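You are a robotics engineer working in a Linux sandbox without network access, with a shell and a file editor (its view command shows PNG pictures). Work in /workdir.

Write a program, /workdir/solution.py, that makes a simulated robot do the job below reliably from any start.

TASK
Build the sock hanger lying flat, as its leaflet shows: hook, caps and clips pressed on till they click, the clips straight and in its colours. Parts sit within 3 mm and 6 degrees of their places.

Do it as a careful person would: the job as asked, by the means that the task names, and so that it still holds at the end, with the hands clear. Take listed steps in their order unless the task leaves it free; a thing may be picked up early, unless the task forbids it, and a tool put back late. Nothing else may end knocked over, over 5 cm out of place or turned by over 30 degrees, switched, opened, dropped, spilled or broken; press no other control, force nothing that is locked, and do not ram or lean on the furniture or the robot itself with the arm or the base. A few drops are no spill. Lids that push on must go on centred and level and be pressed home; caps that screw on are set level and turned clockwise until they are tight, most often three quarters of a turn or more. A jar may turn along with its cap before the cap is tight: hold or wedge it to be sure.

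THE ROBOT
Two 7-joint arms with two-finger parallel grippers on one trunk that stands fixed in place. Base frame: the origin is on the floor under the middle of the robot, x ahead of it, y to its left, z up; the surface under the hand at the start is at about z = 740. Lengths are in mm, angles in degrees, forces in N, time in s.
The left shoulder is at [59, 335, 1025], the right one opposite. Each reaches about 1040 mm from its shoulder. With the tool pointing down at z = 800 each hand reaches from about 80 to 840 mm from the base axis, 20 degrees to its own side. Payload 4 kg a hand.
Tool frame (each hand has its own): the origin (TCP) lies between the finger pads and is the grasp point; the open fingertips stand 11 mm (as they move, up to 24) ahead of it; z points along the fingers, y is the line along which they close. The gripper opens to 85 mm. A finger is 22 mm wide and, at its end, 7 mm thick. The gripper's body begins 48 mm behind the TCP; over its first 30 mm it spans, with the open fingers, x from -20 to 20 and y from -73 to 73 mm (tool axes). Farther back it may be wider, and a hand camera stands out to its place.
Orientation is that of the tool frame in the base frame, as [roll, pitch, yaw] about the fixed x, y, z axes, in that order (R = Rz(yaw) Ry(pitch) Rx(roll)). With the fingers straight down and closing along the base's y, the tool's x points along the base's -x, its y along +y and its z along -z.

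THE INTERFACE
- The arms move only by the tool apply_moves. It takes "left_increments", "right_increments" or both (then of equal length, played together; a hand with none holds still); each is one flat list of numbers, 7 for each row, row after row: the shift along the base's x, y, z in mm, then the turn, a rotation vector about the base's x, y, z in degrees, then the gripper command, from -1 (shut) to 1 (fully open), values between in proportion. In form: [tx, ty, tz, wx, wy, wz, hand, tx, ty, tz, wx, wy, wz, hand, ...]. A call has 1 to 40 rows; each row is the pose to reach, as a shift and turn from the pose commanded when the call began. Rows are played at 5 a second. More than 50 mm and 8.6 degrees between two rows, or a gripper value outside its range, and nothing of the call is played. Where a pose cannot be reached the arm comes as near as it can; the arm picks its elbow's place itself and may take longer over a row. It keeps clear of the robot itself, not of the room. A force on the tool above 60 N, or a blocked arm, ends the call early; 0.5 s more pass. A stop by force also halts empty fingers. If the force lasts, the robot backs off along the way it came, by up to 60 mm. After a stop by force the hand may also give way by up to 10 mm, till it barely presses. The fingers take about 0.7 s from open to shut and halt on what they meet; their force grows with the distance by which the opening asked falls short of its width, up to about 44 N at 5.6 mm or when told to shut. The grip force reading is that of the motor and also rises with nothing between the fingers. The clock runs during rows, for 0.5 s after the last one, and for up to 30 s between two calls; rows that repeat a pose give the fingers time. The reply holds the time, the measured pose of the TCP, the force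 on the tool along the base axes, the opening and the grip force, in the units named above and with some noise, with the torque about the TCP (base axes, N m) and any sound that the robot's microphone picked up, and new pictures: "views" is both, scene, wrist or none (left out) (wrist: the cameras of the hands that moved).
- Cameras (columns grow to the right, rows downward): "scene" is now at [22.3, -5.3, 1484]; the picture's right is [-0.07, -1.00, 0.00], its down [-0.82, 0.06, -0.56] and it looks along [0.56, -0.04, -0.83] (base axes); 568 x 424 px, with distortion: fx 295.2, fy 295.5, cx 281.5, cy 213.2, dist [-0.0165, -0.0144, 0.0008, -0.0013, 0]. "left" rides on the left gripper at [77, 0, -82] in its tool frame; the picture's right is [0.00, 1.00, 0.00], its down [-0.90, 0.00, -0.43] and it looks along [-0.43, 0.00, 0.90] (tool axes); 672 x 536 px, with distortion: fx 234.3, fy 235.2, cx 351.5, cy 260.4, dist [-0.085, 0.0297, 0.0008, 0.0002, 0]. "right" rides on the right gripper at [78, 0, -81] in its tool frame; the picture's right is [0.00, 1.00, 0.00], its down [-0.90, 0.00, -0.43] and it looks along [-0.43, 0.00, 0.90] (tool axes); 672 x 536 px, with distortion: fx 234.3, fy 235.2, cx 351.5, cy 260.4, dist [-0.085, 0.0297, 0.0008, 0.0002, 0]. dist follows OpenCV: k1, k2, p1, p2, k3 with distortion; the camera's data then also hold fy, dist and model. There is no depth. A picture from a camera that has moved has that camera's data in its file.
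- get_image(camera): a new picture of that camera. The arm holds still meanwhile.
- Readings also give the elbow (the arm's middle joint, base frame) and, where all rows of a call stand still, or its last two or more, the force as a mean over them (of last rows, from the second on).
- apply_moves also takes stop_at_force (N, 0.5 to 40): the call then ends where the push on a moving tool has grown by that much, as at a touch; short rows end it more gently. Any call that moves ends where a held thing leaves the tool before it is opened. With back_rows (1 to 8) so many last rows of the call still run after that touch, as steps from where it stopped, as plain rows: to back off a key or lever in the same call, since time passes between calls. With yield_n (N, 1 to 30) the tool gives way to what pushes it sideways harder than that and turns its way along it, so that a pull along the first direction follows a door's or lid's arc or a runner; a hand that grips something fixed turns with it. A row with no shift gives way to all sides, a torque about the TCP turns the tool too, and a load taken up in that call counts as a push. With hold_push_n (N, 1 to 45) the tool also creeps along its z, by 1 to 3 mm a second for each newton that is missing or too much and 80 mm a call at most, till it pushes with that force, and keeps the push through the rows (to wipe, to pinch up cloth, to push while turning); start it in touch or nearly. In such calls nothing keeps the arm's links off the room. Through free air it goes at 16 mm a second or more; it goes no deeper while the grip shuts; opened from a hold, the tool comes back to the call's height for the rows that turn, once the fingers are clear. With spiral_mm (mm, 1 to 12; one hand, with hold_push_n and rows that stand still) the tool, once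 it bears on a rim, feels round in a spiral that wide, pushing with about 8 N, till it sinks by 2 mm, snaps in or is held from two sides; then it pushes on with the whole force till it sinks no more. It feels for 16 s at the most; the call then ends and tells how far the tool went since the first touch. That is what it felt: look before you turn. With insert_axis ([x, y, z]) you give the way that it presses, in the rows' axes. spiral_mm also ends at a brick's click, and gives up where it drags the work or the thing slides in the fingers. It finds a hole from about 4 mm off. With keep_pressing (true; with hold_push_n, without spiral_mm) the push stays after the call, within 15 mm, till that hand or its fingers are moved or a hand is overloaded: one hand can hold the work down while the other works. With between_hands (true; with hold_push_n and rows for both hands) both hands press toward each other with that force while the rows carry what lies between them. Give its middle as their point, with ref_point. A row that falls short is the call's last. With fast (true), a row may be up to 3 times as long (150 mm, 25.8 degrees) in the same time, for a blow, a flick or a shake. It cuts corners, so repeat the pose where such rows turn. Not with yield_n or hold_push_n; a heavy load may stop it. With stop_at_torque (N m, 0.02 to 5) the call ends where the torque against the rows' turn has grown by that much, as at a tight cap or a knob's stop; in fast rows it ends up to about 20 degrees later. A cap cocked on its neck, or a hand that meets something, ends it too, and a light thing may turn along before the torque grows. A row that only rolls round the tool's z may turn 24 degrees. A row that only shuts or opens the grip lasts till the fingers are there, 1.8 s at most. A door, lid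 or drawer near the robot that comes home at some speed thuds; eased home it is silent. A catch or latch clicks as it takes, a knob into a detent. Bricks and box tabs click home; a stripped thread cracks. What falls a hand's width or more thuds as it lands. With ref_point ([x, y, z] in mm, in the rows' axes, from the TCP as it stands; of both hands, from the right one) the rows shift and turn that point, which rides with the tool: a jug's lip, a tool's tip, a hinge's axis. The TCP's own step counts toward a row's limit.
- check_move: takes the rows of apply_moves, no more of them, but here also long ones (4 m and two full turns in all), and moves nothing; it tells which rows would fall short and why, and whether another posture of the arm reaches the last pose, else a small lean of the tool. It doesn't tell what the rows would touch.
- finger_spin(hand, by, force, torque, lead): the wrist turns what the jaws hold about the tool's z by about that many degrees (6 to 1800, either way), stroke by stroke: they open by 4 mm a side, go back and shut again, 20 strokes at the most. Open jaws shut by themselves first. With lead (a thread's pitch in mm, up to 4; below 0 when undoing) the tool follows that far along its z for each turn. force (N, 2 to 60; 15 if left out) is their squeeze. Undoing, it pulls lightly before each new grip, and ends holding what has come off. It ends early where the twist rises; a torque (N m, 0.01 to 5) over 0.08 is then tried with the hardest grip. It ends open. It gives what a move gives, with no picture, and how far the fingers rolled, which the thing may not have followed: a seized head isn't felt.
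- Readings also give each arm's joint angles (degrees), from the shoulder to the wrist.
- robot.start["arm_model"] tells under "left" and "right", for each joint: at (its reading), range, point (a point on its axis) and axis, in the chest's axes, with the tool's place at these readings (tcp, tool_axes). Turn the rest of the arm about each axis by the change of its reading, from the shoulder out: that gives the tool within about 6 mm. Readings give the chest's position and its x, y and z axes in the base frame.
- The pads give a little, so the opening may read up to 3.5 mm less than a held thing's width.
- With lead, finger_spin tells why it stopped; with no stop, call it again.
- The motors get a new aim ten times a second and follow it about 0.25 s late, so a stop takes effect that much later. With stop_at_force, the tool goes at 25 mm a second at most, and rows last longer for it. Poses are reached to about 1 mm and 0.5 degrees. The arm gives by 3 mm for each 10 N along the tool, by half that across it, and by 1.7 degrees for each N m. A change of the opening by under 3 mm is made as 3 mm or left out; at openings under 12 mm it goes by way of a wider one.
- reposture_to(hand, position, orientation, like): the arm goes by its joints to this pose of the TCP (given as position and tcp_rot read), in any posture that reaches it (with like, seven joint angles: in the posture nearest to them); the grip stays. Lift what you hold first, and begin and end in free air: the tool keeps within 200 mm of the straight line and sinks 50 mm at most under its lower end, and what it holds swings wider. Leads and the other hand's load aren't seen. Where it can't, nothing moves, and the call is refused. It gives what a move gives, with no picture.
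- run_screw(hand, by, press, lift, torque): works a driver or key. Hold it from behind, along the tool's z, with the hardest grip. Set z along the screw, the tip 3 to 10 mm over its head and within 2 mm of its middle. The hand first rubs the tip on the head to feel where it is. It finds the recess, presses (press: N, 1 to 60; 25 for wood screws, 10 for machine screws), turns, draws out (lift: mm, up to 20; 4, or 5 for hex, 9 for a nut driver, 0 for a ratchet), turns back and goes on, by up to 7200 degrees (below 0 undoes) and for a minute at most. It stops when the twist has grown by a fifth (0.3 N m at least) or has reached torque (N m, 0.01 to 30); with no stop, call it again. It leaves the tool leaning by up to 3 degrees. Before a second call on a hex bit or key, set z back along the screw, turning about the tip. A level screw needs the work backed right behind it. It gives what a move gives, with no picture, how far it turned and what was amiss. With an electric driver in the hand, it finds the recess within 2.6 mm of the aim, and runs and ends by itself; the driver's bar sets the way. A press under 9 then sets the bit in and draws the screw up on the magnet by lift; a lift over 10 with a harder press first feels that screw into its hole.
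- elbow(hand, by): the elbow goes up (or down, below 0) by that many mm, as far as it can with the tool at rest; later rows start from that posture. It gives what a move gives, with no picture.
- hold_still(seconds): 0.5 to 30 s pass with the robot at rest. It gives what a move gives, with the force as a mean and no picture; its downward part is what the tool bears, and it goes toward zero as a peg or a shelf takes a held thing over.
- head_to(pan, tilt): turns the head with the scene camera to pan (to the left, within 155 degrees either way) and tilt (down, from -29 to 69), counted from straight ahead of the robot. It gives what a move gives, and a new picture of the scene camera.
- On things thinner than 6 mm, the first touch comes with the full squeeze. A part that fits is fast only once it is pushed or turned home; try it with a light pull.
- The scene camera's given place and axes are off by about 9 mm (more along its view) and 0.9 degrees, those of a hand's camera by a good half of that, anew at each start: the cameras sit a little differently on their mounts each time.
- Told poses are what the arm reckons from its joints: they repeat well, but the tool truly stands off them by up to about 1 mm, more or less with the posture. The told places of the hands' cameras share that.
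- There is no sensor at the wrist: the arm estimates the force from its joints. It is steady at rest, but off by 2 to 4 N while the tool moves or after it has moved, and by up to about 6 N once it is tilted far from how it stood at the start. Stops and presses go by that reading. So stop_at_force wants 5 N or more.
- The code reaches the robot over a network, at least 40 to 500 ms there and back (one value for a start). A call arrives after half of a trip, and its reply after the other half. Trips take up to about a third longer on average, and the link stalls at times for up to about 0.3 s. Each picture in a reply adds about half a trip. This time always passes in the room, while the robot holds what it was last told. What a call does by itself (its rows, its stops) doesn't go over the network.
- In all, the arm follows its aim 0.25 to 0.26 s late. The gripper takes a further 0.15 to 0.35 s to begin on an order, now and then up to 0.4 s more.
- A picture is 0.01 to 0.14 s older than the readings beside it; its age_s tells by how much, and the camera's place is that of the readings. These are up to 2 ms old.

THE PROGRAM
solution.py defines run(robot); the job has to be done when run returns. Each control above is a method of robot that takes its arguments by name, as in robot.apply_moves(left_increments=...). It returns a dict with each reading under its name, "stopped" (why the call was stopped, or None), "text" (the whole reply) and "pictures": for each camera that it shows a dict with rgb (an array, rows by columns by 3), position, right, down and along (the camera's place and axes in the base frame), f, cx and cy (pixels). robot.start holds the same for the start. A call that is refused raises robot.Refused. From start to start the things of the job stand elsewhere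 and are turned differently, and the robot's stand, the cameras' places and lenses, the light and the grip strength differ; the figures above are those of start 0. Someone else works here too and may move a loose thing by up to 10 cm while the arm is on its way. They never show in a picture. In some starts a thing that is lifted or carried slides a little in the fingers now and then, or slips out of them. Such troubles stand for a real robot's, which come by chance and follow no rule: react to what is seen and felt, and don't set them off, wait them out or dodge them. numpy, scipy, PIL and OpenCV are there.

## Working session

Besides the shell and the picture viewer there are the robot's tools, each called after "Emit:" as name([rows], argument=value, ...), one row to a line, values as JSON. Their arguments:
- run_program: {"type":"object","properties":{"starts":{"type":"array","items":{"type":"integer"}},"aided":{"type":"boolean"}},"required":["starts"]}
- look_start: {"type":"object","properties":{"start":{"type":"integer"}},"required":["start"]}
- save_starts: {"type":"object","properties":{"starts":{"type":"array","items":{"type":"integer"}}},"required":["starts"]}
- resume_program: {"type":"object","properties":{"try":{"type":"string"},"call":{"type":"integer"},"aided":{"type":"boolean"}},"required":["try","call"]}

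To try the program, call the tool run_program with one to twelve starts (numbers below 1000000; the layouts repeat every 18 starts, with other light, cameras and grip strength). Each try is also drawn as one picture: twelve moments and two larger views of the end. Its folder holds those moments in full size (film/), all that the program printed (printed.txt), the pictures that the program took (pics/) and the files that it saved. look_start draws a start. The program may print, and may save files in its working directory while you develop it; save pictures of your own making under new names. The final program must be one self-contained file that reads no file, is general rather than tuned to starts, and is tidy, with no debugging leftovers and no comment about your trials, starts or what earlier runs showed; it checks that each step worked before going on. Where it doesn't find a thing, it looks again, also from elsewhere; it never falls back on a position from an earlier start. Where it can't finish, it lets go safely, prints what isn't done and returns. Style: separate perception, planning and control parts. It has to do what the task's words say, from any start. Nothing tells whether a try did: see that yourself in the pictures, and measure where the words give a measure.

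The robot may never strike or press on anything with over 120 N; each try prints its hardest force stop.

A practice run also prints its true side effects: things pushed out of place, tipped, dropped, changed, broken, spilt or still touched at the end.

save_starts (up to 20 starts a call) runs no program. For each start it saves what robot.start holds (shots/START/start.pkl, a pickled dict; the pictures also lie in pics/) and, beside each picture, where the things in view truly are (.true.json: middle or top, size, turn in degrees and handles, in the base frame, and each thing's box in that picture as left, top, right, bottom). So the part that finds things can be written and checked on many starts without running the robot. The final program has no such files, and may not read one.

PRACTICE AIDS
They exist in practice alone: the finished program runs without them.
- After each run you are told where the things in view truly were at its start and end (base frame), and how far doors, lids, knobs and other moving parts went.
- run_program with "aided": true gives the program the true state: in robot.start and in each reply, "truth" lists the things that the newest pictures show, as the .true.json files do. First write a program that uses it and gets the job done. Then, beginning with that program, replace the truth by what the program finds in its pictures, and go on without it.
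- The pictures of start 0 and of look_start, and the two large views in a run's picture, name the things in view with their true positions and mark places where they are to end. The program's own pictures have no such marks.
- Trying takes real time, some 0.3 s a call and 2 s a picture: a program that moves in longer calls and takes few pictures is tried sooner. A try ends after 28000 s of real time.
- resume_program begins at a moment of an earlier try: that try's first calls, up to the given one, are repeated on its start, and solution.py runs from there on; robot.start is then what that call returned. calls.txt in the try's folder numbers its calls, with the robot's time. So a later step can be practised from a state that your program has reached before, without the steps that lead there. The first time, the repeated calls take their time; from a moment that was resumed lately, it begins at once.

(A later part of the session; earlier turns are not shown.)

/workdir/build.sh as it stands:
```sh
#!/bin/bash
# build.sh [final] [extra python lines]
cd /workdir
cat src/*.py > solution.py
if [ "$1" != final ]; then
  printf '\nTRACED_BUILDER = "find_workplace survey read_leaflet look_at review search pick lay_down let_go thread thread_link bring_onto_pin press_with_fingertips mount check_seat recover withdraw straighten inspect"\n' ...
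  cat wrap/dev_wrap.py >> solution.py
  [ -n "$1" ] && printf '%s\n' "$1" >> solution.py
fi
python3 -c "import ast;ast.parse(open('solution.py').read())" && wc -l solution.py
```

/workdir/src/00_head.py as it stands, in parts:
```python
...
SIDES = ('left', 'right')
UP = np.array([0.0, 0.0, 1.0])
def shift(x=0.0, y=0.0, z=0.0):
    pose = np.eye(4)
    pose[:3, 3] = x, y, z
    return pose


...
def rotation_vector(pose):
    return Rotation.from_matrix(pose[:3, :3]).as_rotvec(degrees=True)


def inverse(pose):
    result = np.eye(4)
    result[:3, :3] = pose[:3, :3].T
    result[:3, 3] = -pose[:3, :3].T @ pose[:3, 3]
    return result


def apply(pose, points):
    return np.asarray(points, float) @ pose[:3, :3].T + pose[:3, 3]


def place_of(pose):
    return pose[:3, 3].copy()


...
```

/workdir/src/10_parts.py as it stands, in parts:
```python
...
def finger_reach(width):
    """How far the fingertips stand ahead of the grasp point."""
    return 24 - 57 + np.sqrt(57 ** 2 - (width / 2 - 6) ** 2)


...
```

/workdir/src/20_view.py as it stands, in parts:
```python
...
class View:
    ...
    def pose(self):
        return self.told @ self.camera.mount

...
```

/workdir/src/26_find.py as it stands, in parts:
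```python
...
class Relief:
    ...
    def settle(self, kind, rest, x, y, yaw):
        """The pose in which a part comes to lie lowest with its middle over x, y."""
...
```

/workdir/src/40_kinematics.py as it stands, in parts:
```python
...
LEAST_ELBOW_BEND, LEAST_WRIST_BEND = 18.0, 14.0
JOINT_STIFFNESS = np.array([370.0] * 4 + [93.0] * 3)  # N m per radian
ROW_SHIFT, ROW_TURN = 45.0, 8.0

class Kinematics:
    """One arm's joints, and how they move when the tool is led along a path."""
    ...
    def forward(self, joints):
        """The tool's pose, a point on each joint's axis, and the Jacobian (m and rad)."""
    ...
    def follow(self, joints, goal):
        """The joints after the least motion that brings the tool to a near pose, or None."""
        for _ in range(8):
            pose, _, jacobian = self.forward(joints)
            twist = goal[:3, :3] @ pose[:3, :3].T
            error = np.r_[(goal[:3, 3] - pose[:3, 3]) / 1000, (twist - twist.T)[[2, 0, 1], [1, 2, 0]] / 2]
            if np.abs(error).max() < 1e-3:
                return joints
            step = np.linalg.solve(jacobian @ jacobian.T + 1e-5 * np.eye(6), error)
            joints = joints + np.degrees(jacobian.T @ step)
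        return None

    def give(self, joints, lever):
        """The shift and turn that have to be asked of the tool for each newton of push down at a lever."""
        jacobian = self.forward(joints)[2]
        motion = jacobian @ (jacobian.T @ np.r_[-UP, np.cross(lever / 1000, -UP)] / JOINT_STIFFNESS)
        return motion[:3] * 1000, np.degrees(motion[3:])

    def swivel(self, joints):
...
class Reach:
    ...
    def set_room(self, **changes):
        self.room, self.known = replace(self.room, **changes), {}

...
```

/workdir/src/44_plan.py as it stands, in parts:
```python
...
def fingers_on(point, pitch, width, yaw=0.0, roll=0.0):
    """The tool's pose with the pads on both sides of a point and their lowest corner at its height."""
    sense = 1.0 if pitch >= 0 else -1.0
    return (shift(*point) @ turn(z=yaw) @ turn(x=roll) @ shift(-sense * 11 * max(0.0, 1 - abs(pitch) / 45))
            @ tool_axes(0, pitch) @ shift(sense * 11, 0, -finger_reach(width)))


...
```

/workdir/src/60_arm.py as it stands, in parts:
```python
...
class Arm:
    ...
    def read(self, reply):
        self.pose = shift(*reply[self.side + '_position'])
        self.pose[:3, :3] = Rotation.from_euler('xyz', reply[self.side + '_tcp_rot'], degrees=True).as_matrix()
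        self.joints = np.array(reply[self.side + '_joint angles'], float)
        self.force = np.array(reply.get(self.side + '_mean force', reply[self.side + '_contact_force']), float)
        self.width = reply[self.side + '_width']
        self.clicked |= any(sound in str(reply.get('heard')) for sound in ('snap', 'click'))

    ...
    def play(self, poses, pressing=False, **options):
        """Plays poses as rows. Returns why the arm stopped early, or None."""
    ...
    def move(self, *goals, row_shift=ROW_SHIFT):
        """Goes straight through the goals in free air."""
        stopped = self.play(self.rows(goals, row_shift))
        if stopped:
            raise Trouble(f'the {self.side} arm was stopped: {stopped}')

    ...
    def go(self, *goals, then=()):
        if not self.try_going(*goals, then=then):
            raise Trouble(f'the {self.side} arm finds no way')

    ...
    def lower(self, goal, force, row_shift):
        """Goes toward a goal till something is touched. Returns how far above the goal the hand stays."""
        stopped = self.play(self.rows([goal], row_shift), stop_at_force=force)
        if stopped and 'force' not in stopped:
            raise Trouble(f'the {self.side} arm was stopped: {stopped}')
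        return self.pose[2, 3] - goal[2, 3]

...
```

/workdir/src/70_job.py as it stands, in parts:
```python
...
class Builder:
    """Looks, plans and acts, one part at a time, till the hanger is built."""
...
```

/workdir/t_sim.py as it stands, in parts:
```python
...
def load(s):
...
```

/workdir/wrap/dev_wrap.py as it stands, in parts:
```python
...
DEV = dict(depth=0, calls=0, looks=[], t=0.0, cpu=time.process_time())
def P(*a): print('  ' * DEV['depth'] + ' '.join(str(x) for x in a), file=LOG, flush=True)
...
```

Emit:
run_program(starts=[1], aided=true)

```text
start 1: the program ran to its end; ended at 244 s after 160 calls; force stops 3, the hardest at 66 N; side effects: none; picture: runs/016_start1/film.png
truly, at the start (base frame, mm): white hanger frame middle [700.0, 85.0, 760.0], turned -89.0 degrees; teal hanger bar middle [514.0, 83.0, 760.0], turned -89.0 degrees; grey hanger link middle [765.0, 479.0, 755.0], turned 98.0 degrees; grey hanger link middle [785.0, -315.0, 755.0], turned -178.0 degrees; teal hanger hook middle [778.0, -137.0, 756.0], turned -43.0 degrees; black press cap middle [873.0, 442.0, 746.0], turned 81.0 degrees; black press cap middle [774.0, 279.0, 755.0], turned -176.0 degrees; black press cap middle [739.0, -336.0, 755.0], turned 174.0 degrees; black press cap middle [840.0, -226.0, 746.0], turned -2.0 degrees; red hanger clip middle [611.0, 128.0, 756.0], turned -17.0 degrees; yellow hanger clip middle [629.0, -333.0, 756.0], turned -46.0 degrees; blue hanger clip middle [563.0, 283.0, 756.0], turned -159.0 degrees; blue hanger clip middle [523.0, -143.0, 756.0], turned 80.0 degrees; yellow hanger clip middle [671.0, -232.0, 756.0], turned 139.0 degrees; red hanger clip middle [509.0, 410.0, 756.0], turned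 -40.0 degrees; blue hanger clip middle [643.0, -141.0, 756.0], turned 69.0 degrees
truly, at the end (base frame, mm): white hanger frame middle [723.0, 96.0, 760.0], turned -89.0 degrees; teal hanger bar middle [537.0, 94.0, 760.0], turned -89.0 degrees; grey hanger link middle [788.0, 489.0, 755.0], turned 98.0 degrees; grey hanger link middle [807.0, -304.0, 755.0], turned -178.0 degrees; teal hanger hook middle [801.0, -127.0, 756.0], turned -43.0 degrees; black press cap middle [873.0, 442.0, 746.0], turned 81.0 degrees; black press cap middle [798.0, 290.0, 755.0], turned -176.0 degrees; black press cap middle [762.0, -326.0, 755.0], turned 174.0 degrees; black press cap middle [850.0, -225.0, 746.0], turned -9.0 degrees; red hanger clip middle [628.0, 86.0, 756.0], turned -17.0 degrees; yellow hanger clip middle [652.0, -322.0, 756.0], turned -46.0 degrees; blue hanger clip middle [586.0, 293.0, 756.0], turned -159.0 degrees; blue hanger clip middle [546.0, -133.0, 756.0], turned 80.0 degrees; yellow hanger clip middle [694.0, -221.0, 756.0], turned 139.0 degrees; red hanger clip middle [533.0, 421.0, 756.0], turned -40.0 degrees; blue hanger clip middle [666.0, -131.0, 756.0], turned 69.0 degrees
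```

```bash
cd /workdir; sed 's/  */ /g' runs/016_start1/log.txt | cut -c1-230 | awk 'NR<=34 || NR>=95' | head -130
```

```text
touch [558.5 199.7 774.6 y0.3 p11.8 r0.2] defl [0. 0. 0.] [0. 0. 0.] F [-3.6 0.8 5.3] T [-0.09 -0.18 0.08] None 16.6
model [-0.96 0.24 -0.94] [0.04 0.16 0. ]
l0 10 [558.5 199.7 774.6 y0.3 p11.8 r0.1] defl [0. 0. 9.4] [-0.1 -0. -0.02] F [-8.94 2.53 21.75] T [-0.05 0.05 0.06] None 17.8
l0 20 [558.5 199.7 774.3 y0.3 p11.8 r0.1] defl [ 0. 0. 18.51] [-0.1 -0. -0.02] F [-14.15 4.15 38.06] T [0.01 0.28 0.06] None 18.9
l0 28 [558.6 199.7 774.3 y0.3 p11.8 r0.1] defl [ 0.1 0. 26.03] [-0.1 -0. -0.02] F [-18.82 5.57 52.65] T [0.04 0.48 0.05] None 20.1
back [558.6 199.7 774.5 y0.3 p11.8 r0.2] defl [ 0.1 0. -0.1] [0. 0. 0.] F [-3.3 0.5 5.2] T [-0.08 -0.16 0.08] None 21.1
touch [558.3 200.1 774.7 y0.4 p12.3 r-0.2] defl [0. 0. 0.] [0. 0. 0.] F [-2. 1.7 5.5] T [ 0.01 -0.1 0.14] None 25.4
model [-0.97 0.25 -0.95] [0.05 0.16 0. ]
l0.5 10 [558.2 200.0 774.6 y0.5 p12.3 r0.1] defl [ 4.75 -1.33 9.38] [ 0.07 -0.81 0.14] F [-1.01 1.86 20.65] T [ 0.05 -0.07 0.1 ] None 26.6
l0.5 20 [558.3 199.9 774.4 y0.5 p12.2 r0.2] defl [ 9.69 -2.66 18.66] [-0.06 -1.53 0.14] F [ 0.81 1.5 33.8 ] T [ 0.02 -0.04 0.13] None 27.8
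l0.5 28 [558.4 199.9 774.3 y0.3 p12.0 r0.2] defl [13.67 -3.65 26.14] [-0.25 -1.98 -0.08] F [ 2.24 1.71 45.39] T [ 0.05 -0.04 0.02] None 29.0
l0.5 35 [558.4 199.9 774.3 y0.4 p11.9 r0.2] defl [17.06 -4.51 32.78] [-0.4 -2.45 0. ] F [ 3.69 1.14 55.17] T [-0.02 -0.01 0.05] None 30.2
back [558.4 199.9 774.5 y0.4 p11.9 r0.2] defl [ 0.1 -0.2 -0.2] [0.39 0.4 0.08] F [-3.8 1. 6.4] T [ 0.03 -0.22 0.01] None 31.2
touch [557.3 199.8 774.5 y-0.1 p11.9 r0.2] defl [0. 0. 0.] [0. 0. 0.] F [-2.9 1.1 5.4] T [ 0. -0.13 0.16] None 37.1
model [-0.95 0.24 -0.93] [0.05 0.16 0. ]
hold25 [557.3 199.8 774.5 y-0.1 p11.9 r0.1] defl [0. 0. 0.] [-0.1 0. -0.02] F [-8.56 2.91 22.7 ] T [0.05 0.13 0.16] None 39.3
t: 39.3 | left_position: [557.3, 199.8, 774.5] | left_tcp_rot: [-179.9, -11.9, -0.1] | left_contact_force: [-8.9, 3.0, 23.9] | left_mean force: [-8.56, 2.91, 22.7] | left_wrist_torque: [0.05, 0.13, 0.16] | left_width: 0.0 | left_g
hold45 [557.4 199.8 774.2 y-0.1 p11.9 r0.1] defl [ 0.1 0. -0.3] [-0.1 0. -0.02] F [-15. 4.86 42.8 ] T [0.12 0.44 0.13] None 41.5
t: 41.5 | left_position: [557.4, 199.8, 774.2] | left_tcp_rot: [-179.9, -11.9, -0.1] | left_contact_force: [-15.9, 5.2, 45.8] | left_mean force: [-15.0, 4.86, 42.8] | left_wrist_torque: [0.12, 0.44, 0.13] | left_width: 0.0 | left_
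up [557.4 199.8 774.3 y-0.1 p11.9 r0.1] defl [ 0.1 0. -0.2] [-0.1 0. -0.02] F [-10.1 3.3 27.8] T [0.08 0.18 0.14] None 42.5
touch [697.6 379.3 774.7 y-0.0 p11.8 r-0.0] defl [0. 0. 0.] [0. 0. 0.] F [-2.9 -0.8 4. ] T [ 0. -0.11 0.13] None 56.5
model [-1.13 -0.08 -1.45] [-0.01 0.2 -0. ]
l0 10 [697.7 379.3 774.6 y0.0 p11.8 r0.1] defl [ 0.1 0. 14.41] [ 0.1 -0. 0.02] F [-12.1 -1.26 23.87] T [-0.02 0.24 0.12] None 57.6
l0 20 [702.0 379.7 774.3 y-0.1 p12.6 r0.1] defl [ 4.4 0.4 28.62] [ 0.1 -0.8 -0.08] F [-15.51 -1.94 42.38] T [-0.15 0.28 0.07] None 58.8
l0 28 [701.7 380.6 774.6 y0.0 p12.6 r0.1] defl [ 4.1 1.3 40.52] [ 0.1 -0.8 0.02] F [-22.06 -2.34 56.5 ] T [-0.09 -0.08 0.07] at 63 N (the readings are from after the stop); the commanded pose is now the measured one 59.9
back [700.6 379.9 774.6 y0.0 p11.8 r0.1] defl [ 3. 0.6 -0.1] [ 0.1 -0. 0.02] F [-0.6 0.8 3.8] T [-0.09 -0.11 0.04] None 60.9
touch [698.4 379.7 774.6 y0.0 p12.4 r0.1] defl [0. 0. 0.] [0. 0. 0.] F [-1.2 0.4 4.5] T [-0.05 0.07 0.08] None 66.8
model [-1.14 -0.08 -1.46] [-0.01 0.2 -0. ]
l0.5 10 [698.4 379.7 774.5 y0.0 p12.4 r0.1] defl [ 5.72 0.39 14.49] [ 0.07 -1. 0.01] F [-1.51 0.45 21.7 ] T [-0.04 0.12 0.08] None 68.0
l0.5 20 [698.4 379.7 774.3 y-0.1 p12.3 r0.1] defl [11.45 0.79 28.87] [ 0.14 -1.91 -0.08] F [-0.44 0.23 37.77] T [-0.06 0.12 0.06] None 69.2
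l0.5 28 [698.7 380.2 774.6 y-0.1 p12.2 r0.2] defl [16.32 1.6 40.84] [ 0.3 -2.61 -0.05] F [-1.21 0.85 51.93] T [-0.11 -0.02 -0.04] pped in row 3 (left hand): the arm was blocked; the commanded pose is now the measured one 70.8
back [698.8 380.2 774.5 y-0.1 p12.2 r0.2] defl [ 0.4 0.5 -0.1] [ 0.1 0.2 -0.08] F [-2.9 -0.2 3. ] T [-0.09 -0.06 -0.03] None 71.8
touch [698.4 380.0 774.7 y-0.0 p11.9 r-0.1] defl [0. 0. 0.] [0. 0. 0.] F [-3.1 -0.2 5.5] T [-0.04 -0.03 0.12] None 77.8
model [-1.13 -0.08 -1.46] [-0.01 0.2 -0. ]
t: 200.6 | left_position: [249.2, 400.5, 1000.2] | left_tcp_rot: [-179.7, 0.1, 0.0] | left_contact_force: [-2.0, 0.2, 0.1] | left_mean force: [-1.98, 0.23, 0.13] | left_wrist_torque: [-0.09, -0.24, 0.07] | left_width: 0.0 | left_g
up [568.0 -219.6 774.4 y0.1 p12.1 r-0.5] defl [ 0.1 0.1 -0.2] [-0.1 -0. 0.08] F [-7.4 -2.3 28.2] T [-0.24 0.51 0.02] None 201.6
touch [736.1 -60.1 774.9 y0.4 p20.1 r-0.1] defl [0. 0. 0.] [0. 0. 0.] F [-0.5 1.7 2. ] T [-0.28 -0.01 -0.05] None 215.8
model [-1.17 -0.45 -1.93] [-0.08 0.21 -0.02]
l0 10 [739.5 -58.9 774.9 y0.5 p20.8 r0.1] defl [ 3.4 1.2 19.26] [ 0.19 -0.7 0.17] F [-7.58 -2.83 24.87] T [-0.31 0.1 0.01] None 217.0
l0 20 [745.0 -57.8 775.1 y0.3 p21.8 r0.5] defl [ 8.9 2.3 38.73] [ 0.57 -1.7 0.01] F [-10.51 -4.69 45.31] T [-0.17 0.31 -0.02] ped in row 3 (right hand): the arm was blocked; the commanded pose is now the measured one 218.7
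back [736.3 -59.4 775.4 y0.4 p20.3 r-0.0] defl [0.2 0.7 0.5] [ 0.1 -0.2 0.03] F [ 2.4 -0.6 1.6] T [0.31 0.1 0.02] None 219.7
touch [736.0 -59.5 775.1 y-0.2 p19.7 r0.1] defl [0. 0. 0.] [0. 0. 0.] F [-0.8 0.6 5.3] T [-0.15 0.28 0. ] None 225.6
model [-1.17 -0.45 -1.92] [-0.08 0.21 -0.02]
l0.5 10 [735.7 -59.7 775.1 y-0.2 p20.4 r0.5] defl [ 5.57 2.03 19.23] [ 0.76 -1.77 0.14] F [ 0.1 0.5 23.8] T [-0.22 0.34 -0.04] None 226.8
l0.5 20 [735.6 -59.9 775.2 y-0.6 p20.1 r0.5] defl [11.33 4.07 38.55] [ 1.14 -2.55 -0.15] F [-1.28 -1.45 43.64] T [-0.17 0.75 -0.13] ped in row 3 (right hand): the arm was blocked; the commanded pose is now the measured one 228.5
back [736.5 -59.2 775.1 y-0.1 p19.6 r0.2] defl [0.5 0.3 0. ] [0.09 0.1 0.13] F [ 0.8 -0.4 3.9] T [-0.13 0.42 -0.08] None 229.5
touch [736.1 -60.0 775.2 y0.1 p20.0 r-0.2] defl [0. 0. 0.] [0. 0. 0.] F [-2.8 -2.4 5.2] T [ 0.11 -0.02 0.21] None 233.8
model [-1.18 -0.45 -1.93] [-0.08 0.21 -0.02]
hold25 [736.1 -59.9 775.1 y-0.0 p20.2 r-0.2] defl [ 0. 0.1 -0.1] [ 0. -0.2 -0.1] F [-10.96 -6.16 21.65] T [0.01 0.32 0.24] None 236.0
t: 236.0 | left_position: [249.4, 400.2, 1000.2] | left_tcp_rot: [-179.7, 0.1, 0.0] | left_contact_force: [-2.1, 0.1, 0.3] | left_mean force: [-2.08, 0.07, 0.28] | left_wrist_torque: [-0.08, -0.18, 0.05] | left_width: 0.0 | left_g
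hold45 [740.6 -58.4 774.9 y-0.1 p21.4 r0.3] defl [ 4.5 1.6 -0.3] [ 0.47 -1.4 -0.12] F [-11.18 -7.05 39.82] T [-0.4 0.76 -0.01] None 238.2
t: 238.2 | left_position: [248.9, 400.2, 1000.4] | left_tcp_rot: [-179.7, 0.1, 0.0] | left_contact_force: [-2.0, 0.1, 0.3] | left_mean force: [-2.03, 0.06, 0.27] | left_wrist_torque: [-0.09, -0.15, 0.04] | left_width: 0.0 | left_g
up [740.7 -58.4 774.9 y-0.1 p21.2 r0.3] defl [ 4.6 1.6 -0.3] [ 0.47 -1.2 -0.12] F [-6.4 -5.5 33.3] T [-0.32 0.59 0. ] None 239.2
```

```bash
cd /workdir; cat > t_comp.py <<'EOF'
from dev import *
from scipy.optimize import nnls
R,st=pickle.load(open('runs/016_start1/comp.pkl','rb'))
K={s:Kinematics(st,s) for s in SIDES}
rows=[];ys=[];tags=[]
for r in R:
    if r['tag']=='touch': base=r; continue
    if not r['tag'].startswith('l0'): continue
    J=K[r['side']].forward(r['joints'])[2]
    W=np.r_[r['F']-base['F'],r['T']-base['T']]
    d=np.r_[r['pose'][:3,3]-r['aim'][:3,3],rotation_vector(r['pose']@inverse(r['aim']))]
    tau=J.T@W
    A=J*tau; A=np.vstack([A[:3]*1000,np.degrees(A[3:])])
    rows.append(A); ys.append(d); tags.append((r['side'],r['tag'],r['pose'][:2,3].round(),W))
wt=np.array([1,1,1,1,1,1])
A=np.vstack([a*wt[:,None] for a in rows]); y=np.hstack([d*wt for d in ys])
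for name,G in (('7',np.eye(7)),('2',np.array([[1,1,1,1,0,0,0],[0,0,0,0,1,1,1]]).T)):
    c=nnls(A@G,y)[0]; print(name,1/c,'rms',np.std((A@G@c-y).reshape(-1,6),axis=0))
c=nnls(A,y)[0]
for a,d,t in zip(rows,ys,tags): print(t[:3],t[3],d,a@c-d)
EOF
python3 t_comp.py
```

```text
7 [2504.29  498.68  785.59     inf     inf  188.47   36.61] rms [1.67 1.39 2.37 0.43 0.5  0.11]
2 [645.05 852.97] rms [2.33 2.13 2.76 0.54 0.55 0.14]
('left', 'l0 10', array([558., 200.])) [-5.34  1.73 16.45  0.04  0.23 -0.02] [ 0.    0.    9.4  -0.1  -0.   -0.02] [ 1.85 -0.55 -2.73 -0.1  -0.46  0.02]
('left', 'l0 20', array([558., 200.])) [-10.55   3.35  32.76   0.1    0.46  -0.02] [ 0.    0.   18.51 -0.1  -0.   -0.02] [ 3.74 -1.13 -5.15 -0.3  -0.93  0.05]
('left', 'l0 28', array([559., 200.])) [-15.22   4.77  47.35   0.13   0.66  -0.03] [ 0.1   0.   26.03 -0.1  -0.   -0.02] [ 5.33 -1.68 -6.7  -0.48 -1.35  0.06]
('left', 'l0.5 10', array([558., 200.])) [ 0.99  0.16 15.15  0.04  0.03 -0.04] [ 4.75 -1.33  9.38  0.07 -0.81  0.14] [ 1.02 -0.03 -0.84 -0.43 -0.4  -0.18]
('left', 'l0.5 20', array([558., 200.])) [ 2.81 -0.2  28.3   0.01  0.06 -0.01] [ 9.69 -2.66 18.66 -0.06 -1.53  0.14] [ 1.66 -0.15 -2.33 -0.69 -0.86 -0.11]
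('left', 'l0.5 28', array([558., 200.])) [ 4.24  0.01 39.89  0.04  0.06 -0.12] [13.67 -3.65 26.14 -0.25 -1.98 -0.08] [ 2.53 -0.21 -2.97 -0.77 -1.42 -0.04]
('left', 'l0.5 35', array([558., 200.])) [ 5.69 -0.56 49.67 -0.03  0.09 -0.09] [17.06 -4.51 32.78 -0.4  -2.45  0.  ] [ 3.32 -0.57 -3.74 -0.91 -1.84 -0.06]
('left', 'l0 10', array([698., 379.])) [-9.2  -0.46 19.87 -0.02  0.35 -0.01] [ 0.1   0.   14.41  0.1  -0.    0.02] [ 1.94 -0.09 -2.14 -0.1  -0.58 -0.04]
('left', 'l0 20', array([702., 380.])) [-12.61  -1.14  38.38  -0.15   0.39  -0.06] [ 4.4   0.4  28.62  0.1  -0.8  -0.08] [ 3.62 -0.5  -1.82 -0.03 -1.13 -0.  ]
('left', 'l0 28', array([702., 381.])) [-19.16  -1.54  52.5   -0.09   0.03  -0.06] [ 4.1   1.3  40.52  0.1  -0.8   0.02] [ 6.71 -1.29 -3.93  0.01 -1.82 -0.13]
('left', 'l0.5 10', array([698., 380.])) [-0.31  0.05 17.2   0.01  0.05  0.  ] [ 5.72  0.39 14.49  0.07 -1.    0.01] [ 1.33  0.21 -0.12  0.06 -0.55 -0.01]
('left', 'l0.5 20', array([698., 380.])) [ 0.76 -0.17 33.27 -0.01  0.05 -0.02] [11.45  0.79 28.87  0.14 -1.91 -0.08] [ 3.07  0.25 -0.51  0.12 -1.25  0.05]
('left', 'l0.5 28', array([699., 380.])) [-0.01  0.45 47.43 -0.06 -0.09 -0.12] [16.32  1.6  40.84  0.3  -2.61 -0.05] [ 4.    0.19 -0.61  0.11 -1.84 -0.08]
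('left', 'l0 10', array([573.,  34.])) [-6.95  4.34 19.21  0.12  0.29 -0.03] [ 0.1   0.1  12.07 -0.    0.1   0.  ] [ 1.4  -0.81 -2.11 -0.32 -0.47  0.03]
('left', 'l0 20', array([573.,  34.])) [-13.14   8.12  37.88   0.2    0.56  -0.06] [ 0.4  -0.1  23.94 -0.2   0.1  -0.04] [ 3.   -1.69 -3.82 -0.51 -0.93  0.09]
('left', 'l0 28', array([574.,  34.])) [-18.19  11.07  52.11   0.05  -0.07  -0.14] [ 1.4  -0.1  33.7  -0.1   0.4  -0.02] [ 4.65 -3.16 -4.86 -1.02 -1.81  0.05]
('left', 'l0.5 10', array([573.,  35.])) [ 0.43 -0.03 17.04  0.03  0.21  0.  ] [ 4.56 -2.22 12.06 -0.83 -0.77 -0.05] [ 0.93 -0.93 -0.17  0.03 -0.37  0.07]
('left', 'l0.5 20', array([573.,  34.])) [ 1.61 -0.27 32.43  0.    0.24 -0.01] [ 9.13 -4.73 23.81 -1.06 -1.44  0.22] [ 2.07 -1.55 -0.67 -0.54 -0.86 -0.18]
('left', 'l0.5 28', array([573.,  34.])) [ 3.05 -0.17 44.8   0.06  0.26  0.02] [12.78 -6.67 33.46 -1.41 -2.05  0.27] [ 3.26 -1.89 -1.22 -0.83 -1.21 -0.16]
('right', 'l0 10', array([558., 200.])) [-8.66 -9.07 21.76 -0.23  0.24  0.05] [ 0.1   0.   17.89  0.    0.    0.  ] [ 1.47 -0.1  -0.41  0.13 -0.5  -0.01]
('right', 'l0 20', array([562., 204.])) [ -9.96 -12.15  39.4   -0.16   0.2    0.01] [ 4.    3.4  35.48  0.78 -0.7  -0.03] [ 2.05  0.46  0.18  0.31 -0.79 -0.1 ]
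('right', 'l0 28', array([563., 205.])) [-16.02 -18.15  55.61  -0.07  -0.1   -0.18] [ 5.7   4.8  50.29  0.78 -0.5  -0.03] [ 2.37  0.32 -0.03  0.78 -1.52 -0.49]
('right', 'l0.5 10', array([558., 200.])) [-0.69 -1.79 17.66 -0.06  0.03  0.06] [ 4.06  3.05 17.86  0.71 -0.85 -0.07] [ 0.27  1.21  0.16  0.26 -0.13  0.16]
('right', 'l0.5 20', array([559., 200.])) [-1.41 -3.71 35.71  0.12 -0.02 -0.02] [ 9.03  6.5  35.72  1.52 -1.31 -0.12] [-0.03  2.46  1.07  0.57 -0.72  0.04]
('right', 'l0 10', array([ 568., -220.])) [-5.66 -0.71 16.42 -0.06  0.17 -0.01] [ 0.    0.1   9.29 -0.1   0.    0.08] [ 2.39  0.08 -2.36  0.04 -0.62 -0.04]
('right', 'l0 20', array([ 568., -220.])) [-11.27  -2.48  34.    -0.08   0.43   0.01] [ 0.    0.1  18.49 -0.1  -0.1   0.08] [ 4.91 -0.4  -4.2  -0.09 -1.14 -0.01]
('right', 'l0 28', array([ 568., -220.])) [-15.23  -3.82  46.99  -0.11   0.59   0.01] [ 0.    0.1  25.9  -0.2  -0.1   0.16] [ 6.9  -0.73 -5.98 -0.08 -1.64 -0.09]
('right', 'l0.5 10', array([ 568., -220.])) [ 2.39  0.69 13.1   0.09  0.05  0.02] [ 4.33  1.32  9.35  0.48 -0.84  0.15] [ 0.71  1.11 -1.45 -0.11 -0.28 -0.03]
('right', 'l0.5 20', array([ 568., -220.])) [ 3.42  1.41 26.62  0.05  0.12  0.02] [ 8.65  2.85 18.5   0.47 -1.48  0.29] [ 0.9   1.68 -2.88  0.19 -0.67 -0.05]
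('right', 'l0.5 28', array([ 568., -220.])) [ 4.79  1.42 37.73 -0.06  0.08  0.02] [12.11  3.98 25.88  0.62 -1.97  0.36] [ 1.34  1.85 -3.8   0.24 -1.04 -0.03]
('right', 'l0.5 35', array([ 568., -220.])) [ 6.2   2.29 47.06 -0.13  0.2  -0.02] [15.14  4.98 32.43  0.66 -2.48  0.5 ] [ 1.59  2.48 -4.91  0.44 -1.26 -0.12]
('right', 'l0 10', array([740., -59.])) [-7.08 -4.53 22.87 -0.03  0.11  0.06] [ 3.4   1.2  19.26  0.19 -0.7   0.17] [ 2.85  0.09  1.8   0.18 -0.73 -0.15]
('right', 'l0 20', array([745., -58.])) [-10.01  -6.39  43.31   0.11   0.32   0.03] [ 8.9   2.3  38.73  0.57 -1.7   0.01] [ 4.77  2.4   3.71  0.57 -1.42 -0.06]
('right', 'l0.5 10', array([736., -60.])) [ 0.9  -0.1  18.5  -0.07  0.06 -0.04] [ 5.57  2.03 19.23  0.76 -1.77  0.14] [ 2.5   2.14  1.26  0.09 -0.03 -0.05]
('right', 'l0.5 20', array([736., -60.])) [-0.48 -2.05 38.34 -0.02  0.47 -0.13] [11.33  4.07 38.55  1.14 -2.55 -0.15] [ 3.86  2.76  1.94  0.41 -0.84  0.11]/workdir/t_comp.py:18: RuntimeWarning: divide by zero encountered in divide
  c=nnls(A@G,y)[0]; print(name,1/c,'rms',np.std((A@G@c-y).reshape(-1,6),axis=0))
```

```bash
cd /workdir; cat > t_comp.py <<'EOF'
from dev import *
from scipy.optimize import nnls
R,st=pickle.load(open('runs/016_start1/comp.pkl','rb'))
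K={s:Kinematics(st,s) for s in SIDES}
rows=[];ys=[];tags=[]
for r in R:
    if r['tag']=='touch': base=r; continue
    if not r['tag'].startswith('l0'): continue
    J=K[r['side']].forward(r['joints'])[2]
    W=np.r_[r['F']-base['F'],r['T']-base['T']]
    d=np.r_[r['pose'][:3,3]-r['aim'][:3,3],rotation_vector(r['pose']@inverse(r['aim']))]
    tau=J.T@W
    A=J*tau; A=np.vstack([A[:3]*1000,np.degrees(A[3:])])
    z=r['pose'][:3,2]; al=z*(z@W[:3])
    A=np.c_[A,np.r_[al,0,0,0],np.r_[W[:3]-al,0,0,0],np.r_[0,0,0,W[3:]]]
    rows.append(A); ys.append(d); tags.append((r['side'],r['tag'],r['pose'][:2,3].round(),W))
wt=np.array([1,1,1,2,2,2])
A=np.vstack([a*wt[:,None] for a in rows]); y=np.hstack([d*wt for d in ys])
from scipy.linalg import block_diag
for name,G in (('7',np.eye(10)),('2',block_diag(np.array([[1,1,1,1,0,0,0],[0,0,0,0,1,1,1]]).T,np.eye(3))),('1',block_diag(np.array([[1,1,1,1,4,4,4]]).T,np.eye(3)))):
    c=nnls(A@G,y)[0]; print(name,1/c[:-3],c[-3:],'rms',np.std((A@G@c-y).reshape(-1,6),axis=0))
c=G@c
for a,d,t in zip(rows[::3],ys[::3],tags[::3]): print(t[:3],t[3],d,a@c-d)
EOF
python3 t_comp.py 2>/dev/null
```

```text
7 [4569.95  902.63  910.85 1029.09  237.31  398.02     inf] [0.31 0.07 1.21] rms [0.51 0.5  0.79 0.39 0.81 0.25]
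2 [933.76 414.94] [0.32 0.06 1.16] rms [0.52 0.58 0.84 0.4  0.79 0.22]
1 [962.89] [0.33 0.   0.89] rms [0.66 0.96 0.94 0.38 0.71 0.26]
('left', 'l0 10', array([558., 200.])) [-5.34  1.73 16.45  0.04  0.23 -0.02] [ 0.    0.    9.4  -0.1  -0.   -0.02] [-0.27 -0.04 -0.34  0.07  0.01  0.  ]
('left', 'l0.5 10', array([558., 200.])) [ 0.99  0.16 15.15  0.04  0.03 -0.04] [ 4.75 -1.33  9.38  0.07 -0.81  0.14] [ 0.05  0.06  0.87 -0.28 -0.12 -0.21]
('left', 'l0.5 35', array([558., 200.])) [ 5.69 -0.56 49.67 -0.03  0.09 -0.09] [17.06 -4.51 32.78 -0.4  -2.45  0.  ] [ 0.66 -0.53  1.65 -0.55 -0.92 -0.19]
('left', 'l0 28', array([702., 381.])) [-19.16  -1.54  52.5   -0.09   0.03  -0.06] [ 4.1   1.3  40.52  0.1  -0.8   0.02] [-0.09 -1.48 -1.83 -0.15 -0.73 -0.12]
('left', 'l0.5 28', array([699., 380.])) [-0.01  0.45 47.43 -0.06 -0.09 -0.12] [16.32  1.6  40.84  0.3  -2.61 -0.05] [-0.06 -0.   -0.09 -0.07 -0.89 -0.06]
('left', 'l0 28', array([574.,  34.])) [-18.19  11.07  52.11   0.05  -0.07  -0.14] [ 1.4  -0.1  33.7  -0.1   0.4  -0.02] [-1.15 -0.45 -0.3  -0.19 -1.21 -0.15]
('left', 'l0.5 28', array([573.,  34.])) [ 3.05 -0.17 44.8   0.06  0.26  0.02] [12.78 -6.67 33.46 -1.41 -2.05  0.27] [ 0.57 -1.13  1.36 -0.03 -0.38 -0.42]
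('right', 'l0 28', array([563., 205.])) [-16.02 -18.15  55.61  -0.07  -0.1   -0.18] [ 5.7   4.8  50.29  0.78 -0.5  -0.03] [-2.25 -3.27 -2.44 -0.18 -1.01 -0.47]
('right', 'l0 10', array([ 568., -220.])) [-5.66 -0.71 16.42 -0.06  0.17 -0.01] [ 0.    0.1   9.29 -0.1   0.    0.08] [-0.06  0.23 -0.04  0.02 -0.14 -0.08]
('right', 'l0.5 10', array([ 568., -220.])) [ 2.39  0.69 13.1   0.09  0.05  0.02] [ 4.33  1.32  9.35  0.48 -0.84  0.15] [ 0.43  0.9  -0.06 -0.1  -0.05 -0.01]
('right', 'l0.5 35', array([ 568., -220.])) [ 6.2   2.29 47.06 -0.13  0.2  -0.02] [15.14  4.98 32.43  0.66 -2.48  0.5 ] [ 0.09  1.96  0.23  0.12 -0.4  -0.13]
('right', 'l0.5 10', array([736., -60.])) [ 0.9  -0.1  18.5  -0.07  0.06 -0.04] [ 5.57  2.03 19.23  0.76 -1.77  0.14] [ 0.8   0.71 -0.42 -0.29  0.33 -0.06]
```

```bash
cd /workdir; grep -E 'blocked' runs/016_start1/log.txt | sed 's/  */ /g' | cut -c1-110; python3 - <<'EOF'
p='src/40_kinematics.py'; s=open(p).read()
s=s.replace("JOINT_STIFFNESS = np.array([370.0] * 4 + [93.0] * 3)  # N m per radian\n","JOINT_STIFFNESS = np.array([930.0] * 4 + [415.0] * 3)  # N m per radian\nGIVE_ALONG, GIVE_ACROSS, GIVE_AROUND = 0.32, 0.06, 1.2  # of the hand itself: mm per N, and degrees per N m\n")
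s=s.replace("""        jacobian = self.forward(joints)[2]
        motion = jacobian @ (jacobian.T @ np.r_[-UP, np.cross(lever / 1000, -UP)] / JOINT_STIFFNESS)
        return motion[:3] * 1000, np.degrees(motion[3:])
""","""        pose, _, jacobian = self.forward(joints)
        torque, along = np.cross(lever / 1000, -UP), -pose[2, 2] * pose[:3, 2]
        motion = jacobian @ (jacobian.T @ np.r_[-UP, torque] / JOINT_STIFFNESS)
        return (motion[:3] * 1000 + GIVE_ALONG * along - GIVE_ACROSS * (UP + along),
                np.degrees(motion[3:]) + GIVE_AROUND * torque)
""")
open(p,'w').write(s)
EOF
cat > wrap/exp1.py <<'EOF'
def run(robot):
    R=[]
    b=Builder(robot); st=robot.start
    def note(a,tag,o,aim):
        s=a.side; d=a.pose[:3,3]-aim[:3,3]; r=rotation_vector(a.pose@inverse(aim))
        P(tag,'moved',d,r,'F',a.force,np.array(o[s+'_contact_force']),'T',np.array(o[s+'_wrist_torque']),o['stopped'] and o['stopped'][-90:],f"{o['t']:.1f}")
    class S:
        start=robot.start
        def __getattr__(s,n):
            def c(**k): DEV['reply']=o=getattr(robot,n)(**k); return o
            return c
    for a in b.arms.values(): a.robot=S()
    b.set_room(middle=85,half_width=610)
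    b.arms['right'].go(b.arms['right'].reach.parking)
    first=True
    for side,spots in (('left',[(560,200,12),(700,380,12)]),('right',[(560,200,12),(740,-60,20)])):
        a=b.arms[side]
        for x,y,p in spots:
            goal=fingers_on((x,y,749),p,0); a.opening=0
            a.go(shift(z=50)@goal,then=[goal]); a.settle(shift(z=6)@goal)
            for mode in (0,1):
                a.settle(shift(z=4)@goal)
                a.lower(shift(z=-3)@goal,8,1.5); start=a.aim; note(a,'touch',DEV['reply'],start)
                tip=apply(a.pose,[11,0,finger_reach(0)])
                travel,twist=a.kinematics.give(a.joints,tip-place_of(start)); P(side,x,y,'model',travel,twist)
                axis=travel/np.linalg.norm(travel); last=5
                for n in (25,45,2):
                    tw=twist*(n-last)/-axis[2]*mode; last=n
                    rows=[[0,0,0,*(tw*min(1,(i+1)/4)),-1] for i in range(8)]
                    o=a.robot.apply_moves(**{side+'_increments':np.ravel(rows).tolist()},hold_push_n=n,insert_axis=axis.tolist()); a.read(o); note(a,f'hold{n}',o,start)
                    if first: P([l for l in o['text'].split('\n') if not l.startswith(('left_','right_'))]); P(list(o))
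                first=False
                a.aim=a.pose
                a.play([shift(z=10)@a.pose]*2); note(a,'up',DEV['reply'],start)
            a.move(shift(z=60)@goal)
        a.go(a.reach.parking)
EOF
./build.sh "$(cat wrap/exp1.py)"
```

```text
l0.5 28 [698.7 380.2 774.6 y-0.1 p12.2 r0.2] defl [16.32 1.6 40.84] [ 0.3 -2.61 -0.05] F [-1.21 0.85 51.93] T 
l0.5 20 [558.9 200.5 774.5 y-0.3 p11.6 r0.5] defl [ 9.03 6.5 35.72] [ 1.52 -1.31 -0.12] F [-1.41 -3.91 40.41] 
l0 20 [745.0 -57.8 775.1 y0.3 p21.8 r0.5] defl [ 8.9 2.3 38.73] [ 0.57 -1.7 0.01] F [-10.51 -4.69 45.31] T [-0
l0.5 20 [735.6 -59.9 775.2 y-0.6 p20.1 r0.5] defl [11.33 4.07 38.55] [ 1.14 -2.55 -0.15] F [-1.28 -1.45 43.64]
2262 solution.py
```

Emit:
run_program(starts=[1], aided=true)

```text
start 1: the program ran to its end; ended at 149 s after 80 calls; force stops 0; side effects: none; picture: runs/017_start1/film.png
truly, at the start (base frame, mm): white hanger frame middle [700.0, 85.0, 760.0], turned -89.0 degrees; teal hanger bar middle [514.0, 83.0, 760.0], turned -89.0 degrees; grey hanger link middle [765.0, 479.0, 755.0], turned 98.0 degrees; grey hanger link middle [785.0, -315.0, 755.0], turned -178.0 degrees; teal hanger hook middle [778.0, -137.0, 756.0], turned -43.0 degrees; black press cap middle [873.0, 442.0, 746.0], turned 81.0 degrees; black press cap middle [774.0, 279.0, 755.0], turned -176.0 degrees; black press cap middle [739.0, -336.0, 755.0], turned 174.0 degrees; black press cap middle [840.0, -226.0, 746.0], turned -2.0 degrees; red hanger clip middle [611.0, 128.0, 756.0], turned -17.0 degrees; yellow hanger clip middle [629.0, -333.0, 756.0], turned -46.0 degrees; blue hanger clip middle [563.0, 283.0, 756.0], turned -159.0 degrees; blue hanger clip middle [523.0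, -143.0, 756.0], turned 80.0 degrees; yellow hanger clip middle [671.0, -232.0, 756.0], turned 139.0 degrees; red hanger clip middle [509.0, 410.0, 756.0], turned -40.0 degrees; blue hanger clip middle [643.0, -141.0, 756.0], turned 69.0 degrees
truly, at the end (base frame, mm): white hanger frame middle [700.0, 86.0, 760.0], turned -89.0 degrees; teal hanger bar middle [514.0, 84.0, 760.0], turned -89.0 degrees; grey hanger link middle [765.0, 480.0, 755.0], turned 98.0 degrees; grey hanger link middle [785.0, -314.0, 755.0], turned -178.0 degrees; teal hanger hook middle [778.0, -137.0, 756.0], turned -43.0 degrees; black press cap middle [873.0, 442.0, 746.0], turned 81.0 degrees; black press cap middle [775.0, 280.0, 755.0], turned -176.0 degrees; black press cap middle [739.0, -335.0, 755.0], turned 174.0 degrees; black press cap middle [840.0, -226.0, 746.0], turned -2.0 degrees; red hanger clip middle [611.0, 129.0, 756.0], turned -17.0 degrees; yellow hanger clip middle [629.0, -332.0, 756.0], turned -46.0 degrees; blue hanger clip middle [547.0, 234.0, 756.0], turned -136.0 degrees; blue hanger clip middle [523.0, -142.0, 756.0], turned 80.0 degrees; yellow hanger clip middle [671.0, -231.0, 756.0], turned 139.0 degrees; red hanger clip middle [510.0, 411.0, 756.0], turned -40.0 degrees; blue hanger clip middle [643.0, -140.0, 756.0], turned 69.0 degrees
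```

```bash
cd /workdir; sed 's/  */ /g' runs/017_start1/log.txt | cut -c1-600
```

```text
touch moved [0. 0. 0.] [0. 0. 0.] F [-3.5 -0.2 6.2] [-3.5 -0.2 6.2] T [ 0.03 -0.11 0.09] None 16.8
left 560 200 model [-0.29 0.09 -0.67] [0.02 0.07 0. ]
hold25 moved [-0.4 0.1 -0.1] [-0.3 -1. 0.04] F [-3.7 -0.13 24.67] [-2.8 -0.1 27.6] T [ 0.06 -0.07 0.08] None 19.0
['t: 19.0', "left joints allow a turn about the tool's z of: [250.0, -220.0]", 'chest position: [-0.4, -0.1, 1024.8]', 'chest axes: [[1.0, 0.0, 0.0005], [0.0, 1.0, 0.0002], [-0.0005, -0.0002, 1.0]]']
['stopped', 'text', 't', 'left_position', 'left_tcp_rot', 'left_contact_force', 'left_mean force', 'left_wrist_torque', 'left_width', 'left_grasp_force', 'left_joint angles', 'left_elbow', 'right_position', 'right_tcp_rot', 'right_contact_force', 'right_mean force', 'right_wrist_torque', 'right_width', 'right_grasp_force', 'right_joint angles', 'right_elbow', "left joints allow a turn about the tool's z of", 'chest position', 'chest axes', 'truth', 'pictures']
hold45 moved [-0.6 0.1 0. ] [-0.69 -1.9 0.04] F [-4.47 0.15 47.36] [-4.2 -0.2 51.4] T [0.01 0.05 0.05] None 21.2
['t: 21.2', "left joints allow a turn about the tool's z of: [250.0, -220.0]", 'chest position: [-0.8, -0.2, 1024.8]', 'chest axes: [[1.0, 0.0, 0.001], [0.0, 1.0, 0.0003], [-0.001, -0.0003, 1.0]]']
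['stopped', 'text', 't', 'left_position', 'left_tcp_rot', 'left_contact_force', 'left_mean force', 'left_wrist_torque', 'left_width', 'left_grasp_force', 'left_joint angles', 'left_elbow', 'right_position', 'right_tcp_rot', 'right_contact_force', 'right_mean force', 'right_wrist_torque', 'right_width', 'right_grasp_force', 'right_joint angles', 'right_elbow', "left joints allow a turn about the tool's z of", 'chest position', 'chest axes', 'truth', 'pictures']
hold2 moved [ 0.3 -0.2 -0.1] [0.1 0.1 0.02] F [-3.08 0.07 12.94] [-3.3 0.8 3.4] T [ 0.04 -0.16 0.05] None 23.4
['t: 23.4', "left joints allow a turn about the tool's z of: [250.0, -220.0]", 'chest position: [0.1, -0.2, 1025.0]', 'chest axes: [[1.0, 0.0, 0.0001], [0.0, 1.0, 0.0], [-0.0001, 0.0, 1.0]]']
['stopped', 'text', 't', 'left_position', 'left_tcp_rot', 'left_contact_force', 'left_mean force', 'left_wrist_torque', 'left_width', 'left_grasp_force', 'left_joint angles', 'left_elbow', 'right_position', 'right_tcp_rot', 'right_contact_force', 'right_mean force', 'right_wrist_torque', 'right_width', 'right_grasp_force', 'right_joint angles', 'right_elbow', "left joints allow a turn about the tool's z of", 'chest position', 'chest axes', 'truth', 'pictures']
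up moved [0.8 0. 8.2] [0. 0. 0.] F [-2.6 -0.3 0. ] [-2.6 -0.3 0. ] T [ 0.03 -0.41 -0.07] None 24.4
touch moved [0. 0. 0.] [0. 0. 0.] F [-2.9 0.2 6.7] [-2.9 0.2 6.7] T [-0.04 -0.15 0.2 ] None 27.1
left 560 200 model [-0.29 0.09 -0.67] [0.02 0.08 0. ]
hold25 moved [0.2 0. 0. ] [-0. 0.5 -0. ] F [-2.01 0.3 28.28] [-2. 0.3 28.2] T [-0.04 -0.03 0.1 ] None 29.3
hold45 moved [ 0.5 0.1 -0.4] [-0.1 1.1 0.08] F [-0.69 -0.39 49.65] [-0.6 -0.6 49.6] T [-0.09 0.06 0.12] None 31.5
hold2 moved [ 0.5 -0.1 0.1] [ 0.1 -0.1 -0.28] F [-3.74 -0.01 4.07] [-3.9 0. 3.9] T [ 0. -0.16 0.12] None 33.7
up moved [ 0.9 -0.6 8.7] [ 0. -0.3 -0.3] F [-1.8 -0.2 -0.6] [-1.8 -0.2 -0.6] T [-0.08 -0.21 -0.06] None 34.7
touch moved [0. 0. 0.] [0. 0. 0.] F [-1. -0.2 4.7] [-1. -0.2 4.7] T [0.05 0.03 0.12] None 46.9
left 700 380 model [-0.35 -0.03 -0.88] [-0.01 0.09 -0. ]
hold25 moved [-0.5 -0.1 0.1] [ 0.1 -1.2 0.02] F [-1.7 -0.32 22.03] [-2. -0.2 28.2] T [0.04 0.13 0.11] None 49.1
hold45 moved [-1. 0.8 0.1] [ 0.19 -2.4 0.05] F [-2.35 -0.33 44.2 ] [-3.6 -0.3 2.8] T [ 0.01 -0.15 0.01] pped in row 8 (left hand): the arm was blocked; the commanded pose is now the measured one 51.8
hold2 moved [-1. 0.8 0.1] [ 0.29 -2.3 0.07] F [-3.96 0.05 3.72] [-4. 0.2 3.9] T [ 0.01 -0.14 0. ] None 54.0
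up moved [-0.4 1.1 8.5] [ 0.19 -2.4 0.05] F [-1.8 -0.9 -0.2] [-1.8 -0.9 -0.2] T [ 0.1 -0.27 -0.05] None 55.0
touch moved [0. 0. 0.] [0. 0. 0.] F [-4.4 -0.7 5.6] [-4.4 -0.7 5.6] T [0.03 0.03 0.18] None 60.9
left 700 380 model [-0.36 -0.03 -0.88] [-0.01 0.09 -0. ]
hold25 moved [ 0.3 0. -0.1] [ 0.09 0.7 -0.08] F [-1.93 -0.62 26.71] [-1.7 -0.7 27.1] T [0.04 0.03 0.13] None 63.1
hold45 moved [ 0.8 0.6 -0.3] [ 0.09 1.6 -0.08] F [-0.22 -0.38 48.06] [-2.7 -0.7 3. ] T [ 0.01 -0.06 0.05] pped in row 8 (left hand): the arm was blocked; the commanded pose is now the measured one 65.8
hold2 moved [1.5 0.9 0.2] [ 0.3 -2.5 -0.03] F [-2.59 0.23 3.06] [-2.6 0.2 3.1] T [-0.13 -0.04 -0.05] None 68.0
up moved [1.6 0.6 9.1] [ 0.3 -2.6 -0.13] F [-0.7 0.2 0.3] [-0.7 0.2 0.3] T [-0.1 -0.06 -0.13] None 68.9
touch moved [0. 0. 0.] [0. 0. 0.] F [-0.8 -0.9 4.4] [-0.8 -0.9 4.4] T [-0.09 0.18 -0.02] as was asked; the commanded pose now lies on the row's line, as far along as the tool got 88.2
right 560 200 model [-0.24 -0.23 -1.01] [-0.05 0.07 0. ]
hold25 moved [-0.4 -0.4 -0.4] [ 1.26 -1.21 -0.11] F [-1.35 -2.2 20.2 ] [-2. -3. 27.3] T [ 0.14 -0.03 0.03] None 90.4
hold45 moved [-0.5 -0.7 -0.5] [ 2.51 -2.32 -0.2 ] F [-2.53 -4.74 42.8 ] [-0.9 -1.9 3.7] T [0.1 0.08 0.01] he arm was blocked (hand on something outside); the commanded pose is now the measured one 93.1
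hold2 moved [-0.3 -0.4 -0.7] [ 2.41 -2.32 -0.23] F [ 0.35 -1.09 2.23] [ 0.5 -1.1 2.4] T [0.16 0.07 0.03] None 95.3
up moved [ 0. -0.4 8.4] [ 2.41 -2.32 -0.23] F [0.3 0.8 0. ] [0.3 0.8 0. ] T [-0.11 0.01 -0.29] None 96.3
touch moved [0. 0. 0.] [0. 0. 0.] F [ 1.2 -0.1 3.2] [ 1.2 -0.1 3.2] T [ 0.01 0.2 -0.05] as was asked; the commanded pose now lies on the row's line, as far along as the tool got 100.7
right 560 200 model [-0.24 -0.23 -1.01] [-0.05 0.07 0. ]
hold25 moved [-0.4 -0.6 -0.6] [ 0. 0.7 -0.2] F [ 1.73 1.65 23.98] [ 1.7 1.4 24.8] T [-0.01 0.2 -0.04] None 102.9
hold45 moved [ 1.3 -0.7 -0.6] [ 0.69 1.3 -0.16] F [ 0.23 -1.41 45.38] [ 1.4 -0.9 2.1] T [-0.04 0.18 -0.08] he arm was blocked (hand on something outside); the commanded pose is now the measured one 105.6
hold2 moved [ 1.4 -0.3 -0.5] [ 3.01 -1.92 -0.1 ] F [ 0.6 -0.71 0.82] [ 0.8 -1.1 2.5] T [ 0.08 -0.03 -0.01] None 107.8
up moved [ 0. -0.7 5.8] [ 2.72 -1.72 -0.08] F [ 1. -0.2 -0.4] [ 1. -0.2 -0.4] T [-0.03 0.1 -0.05] None 108.7
touch moved [0. 0. 0.] [0. 0. 0.] F [-2. 0.6 4.2] [-2. 0.6 4.2] T [-0.29 -0.08 -0.01] None 121.8
right 740 -60 model [-0.33 -0.16 -1.04] [-0.03 0.1 -0. ]
hold25 moved [-0.6 -0.2 -0.2] [ 0.55 -1.5 0.02] F [-2.67 -0.74 20.67] [-2.3 -1.3 26.7] T [-0.1 0.04 0.04] None 123.9
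hold45 moved [-0.6 -1. -0.2] [ 1.01 -2.71 -0.09] F [-5.12 -1.71 43.42] [-1.7 -0.3 0.5] T [-0.12 -0.25 -0.02] ped in row 8 (right hand): the arm was blocked; the commanded pose is now the measured one 126.6
hold2 moved [-0.2 -0.8 -0.2] [ 1.1 -2.81 -0.06] F [-3.06 -0.91 3.11] [-2.9 -0.9 3.2] T [-0.13 -0.22 0.01] None 128.8
up moved [-0.6 -1.3 7.7] [ 1.1 -2.81 -0.06] F [-0.7 0.1 0.6] [-0.7 0.1 0.6] T [-0.09 -0.08 -0.05] None 129.8
touch moved [0. 0. 0.] [0. 0. 0.] F [1.4 0.2 2.9] [1.4 0.2 2.9] T [-0.03 0.03 0.06] None 135.7
right 740 -60 model [-0.33 -0.16 -1.04] [-0.03 0.1 -0. ]
hold25 moved [ 0.2 -0.1 -0.3] [0.19 0.5 0.07] F [ 0.4 0.91 24.55] [ 0.4 0.9 25.4] T [-0.09 0.07 -0.01] None 137.9
hold45 moved [0.8 0. 0. ] [-0.19 1.7 -0.27] F [ 0.45 0.22 46.27] [-1.5 -1.6 3. ] T [ 0.05 -0.06 0.01] ped in row 8 (right hand): the arm was blocked; the commanded pose is now the measured one 140.6
hold2 moved [1.2 0.1 0.2] [ 1.37 -2.91 -0.14] F [-0.07 -1.23 1.38] [ 0.2 -1. 2.7] T [ 0.03 -0.14 -0.03] None 142.8
up moved [0.5 0.2 7. ] [ 1.28 -2.71 -0.18] F [0.9 0.4 0.5] [0.9 0.4 0.5] T [-0.14 0.07 -0.17] None 143.8
```

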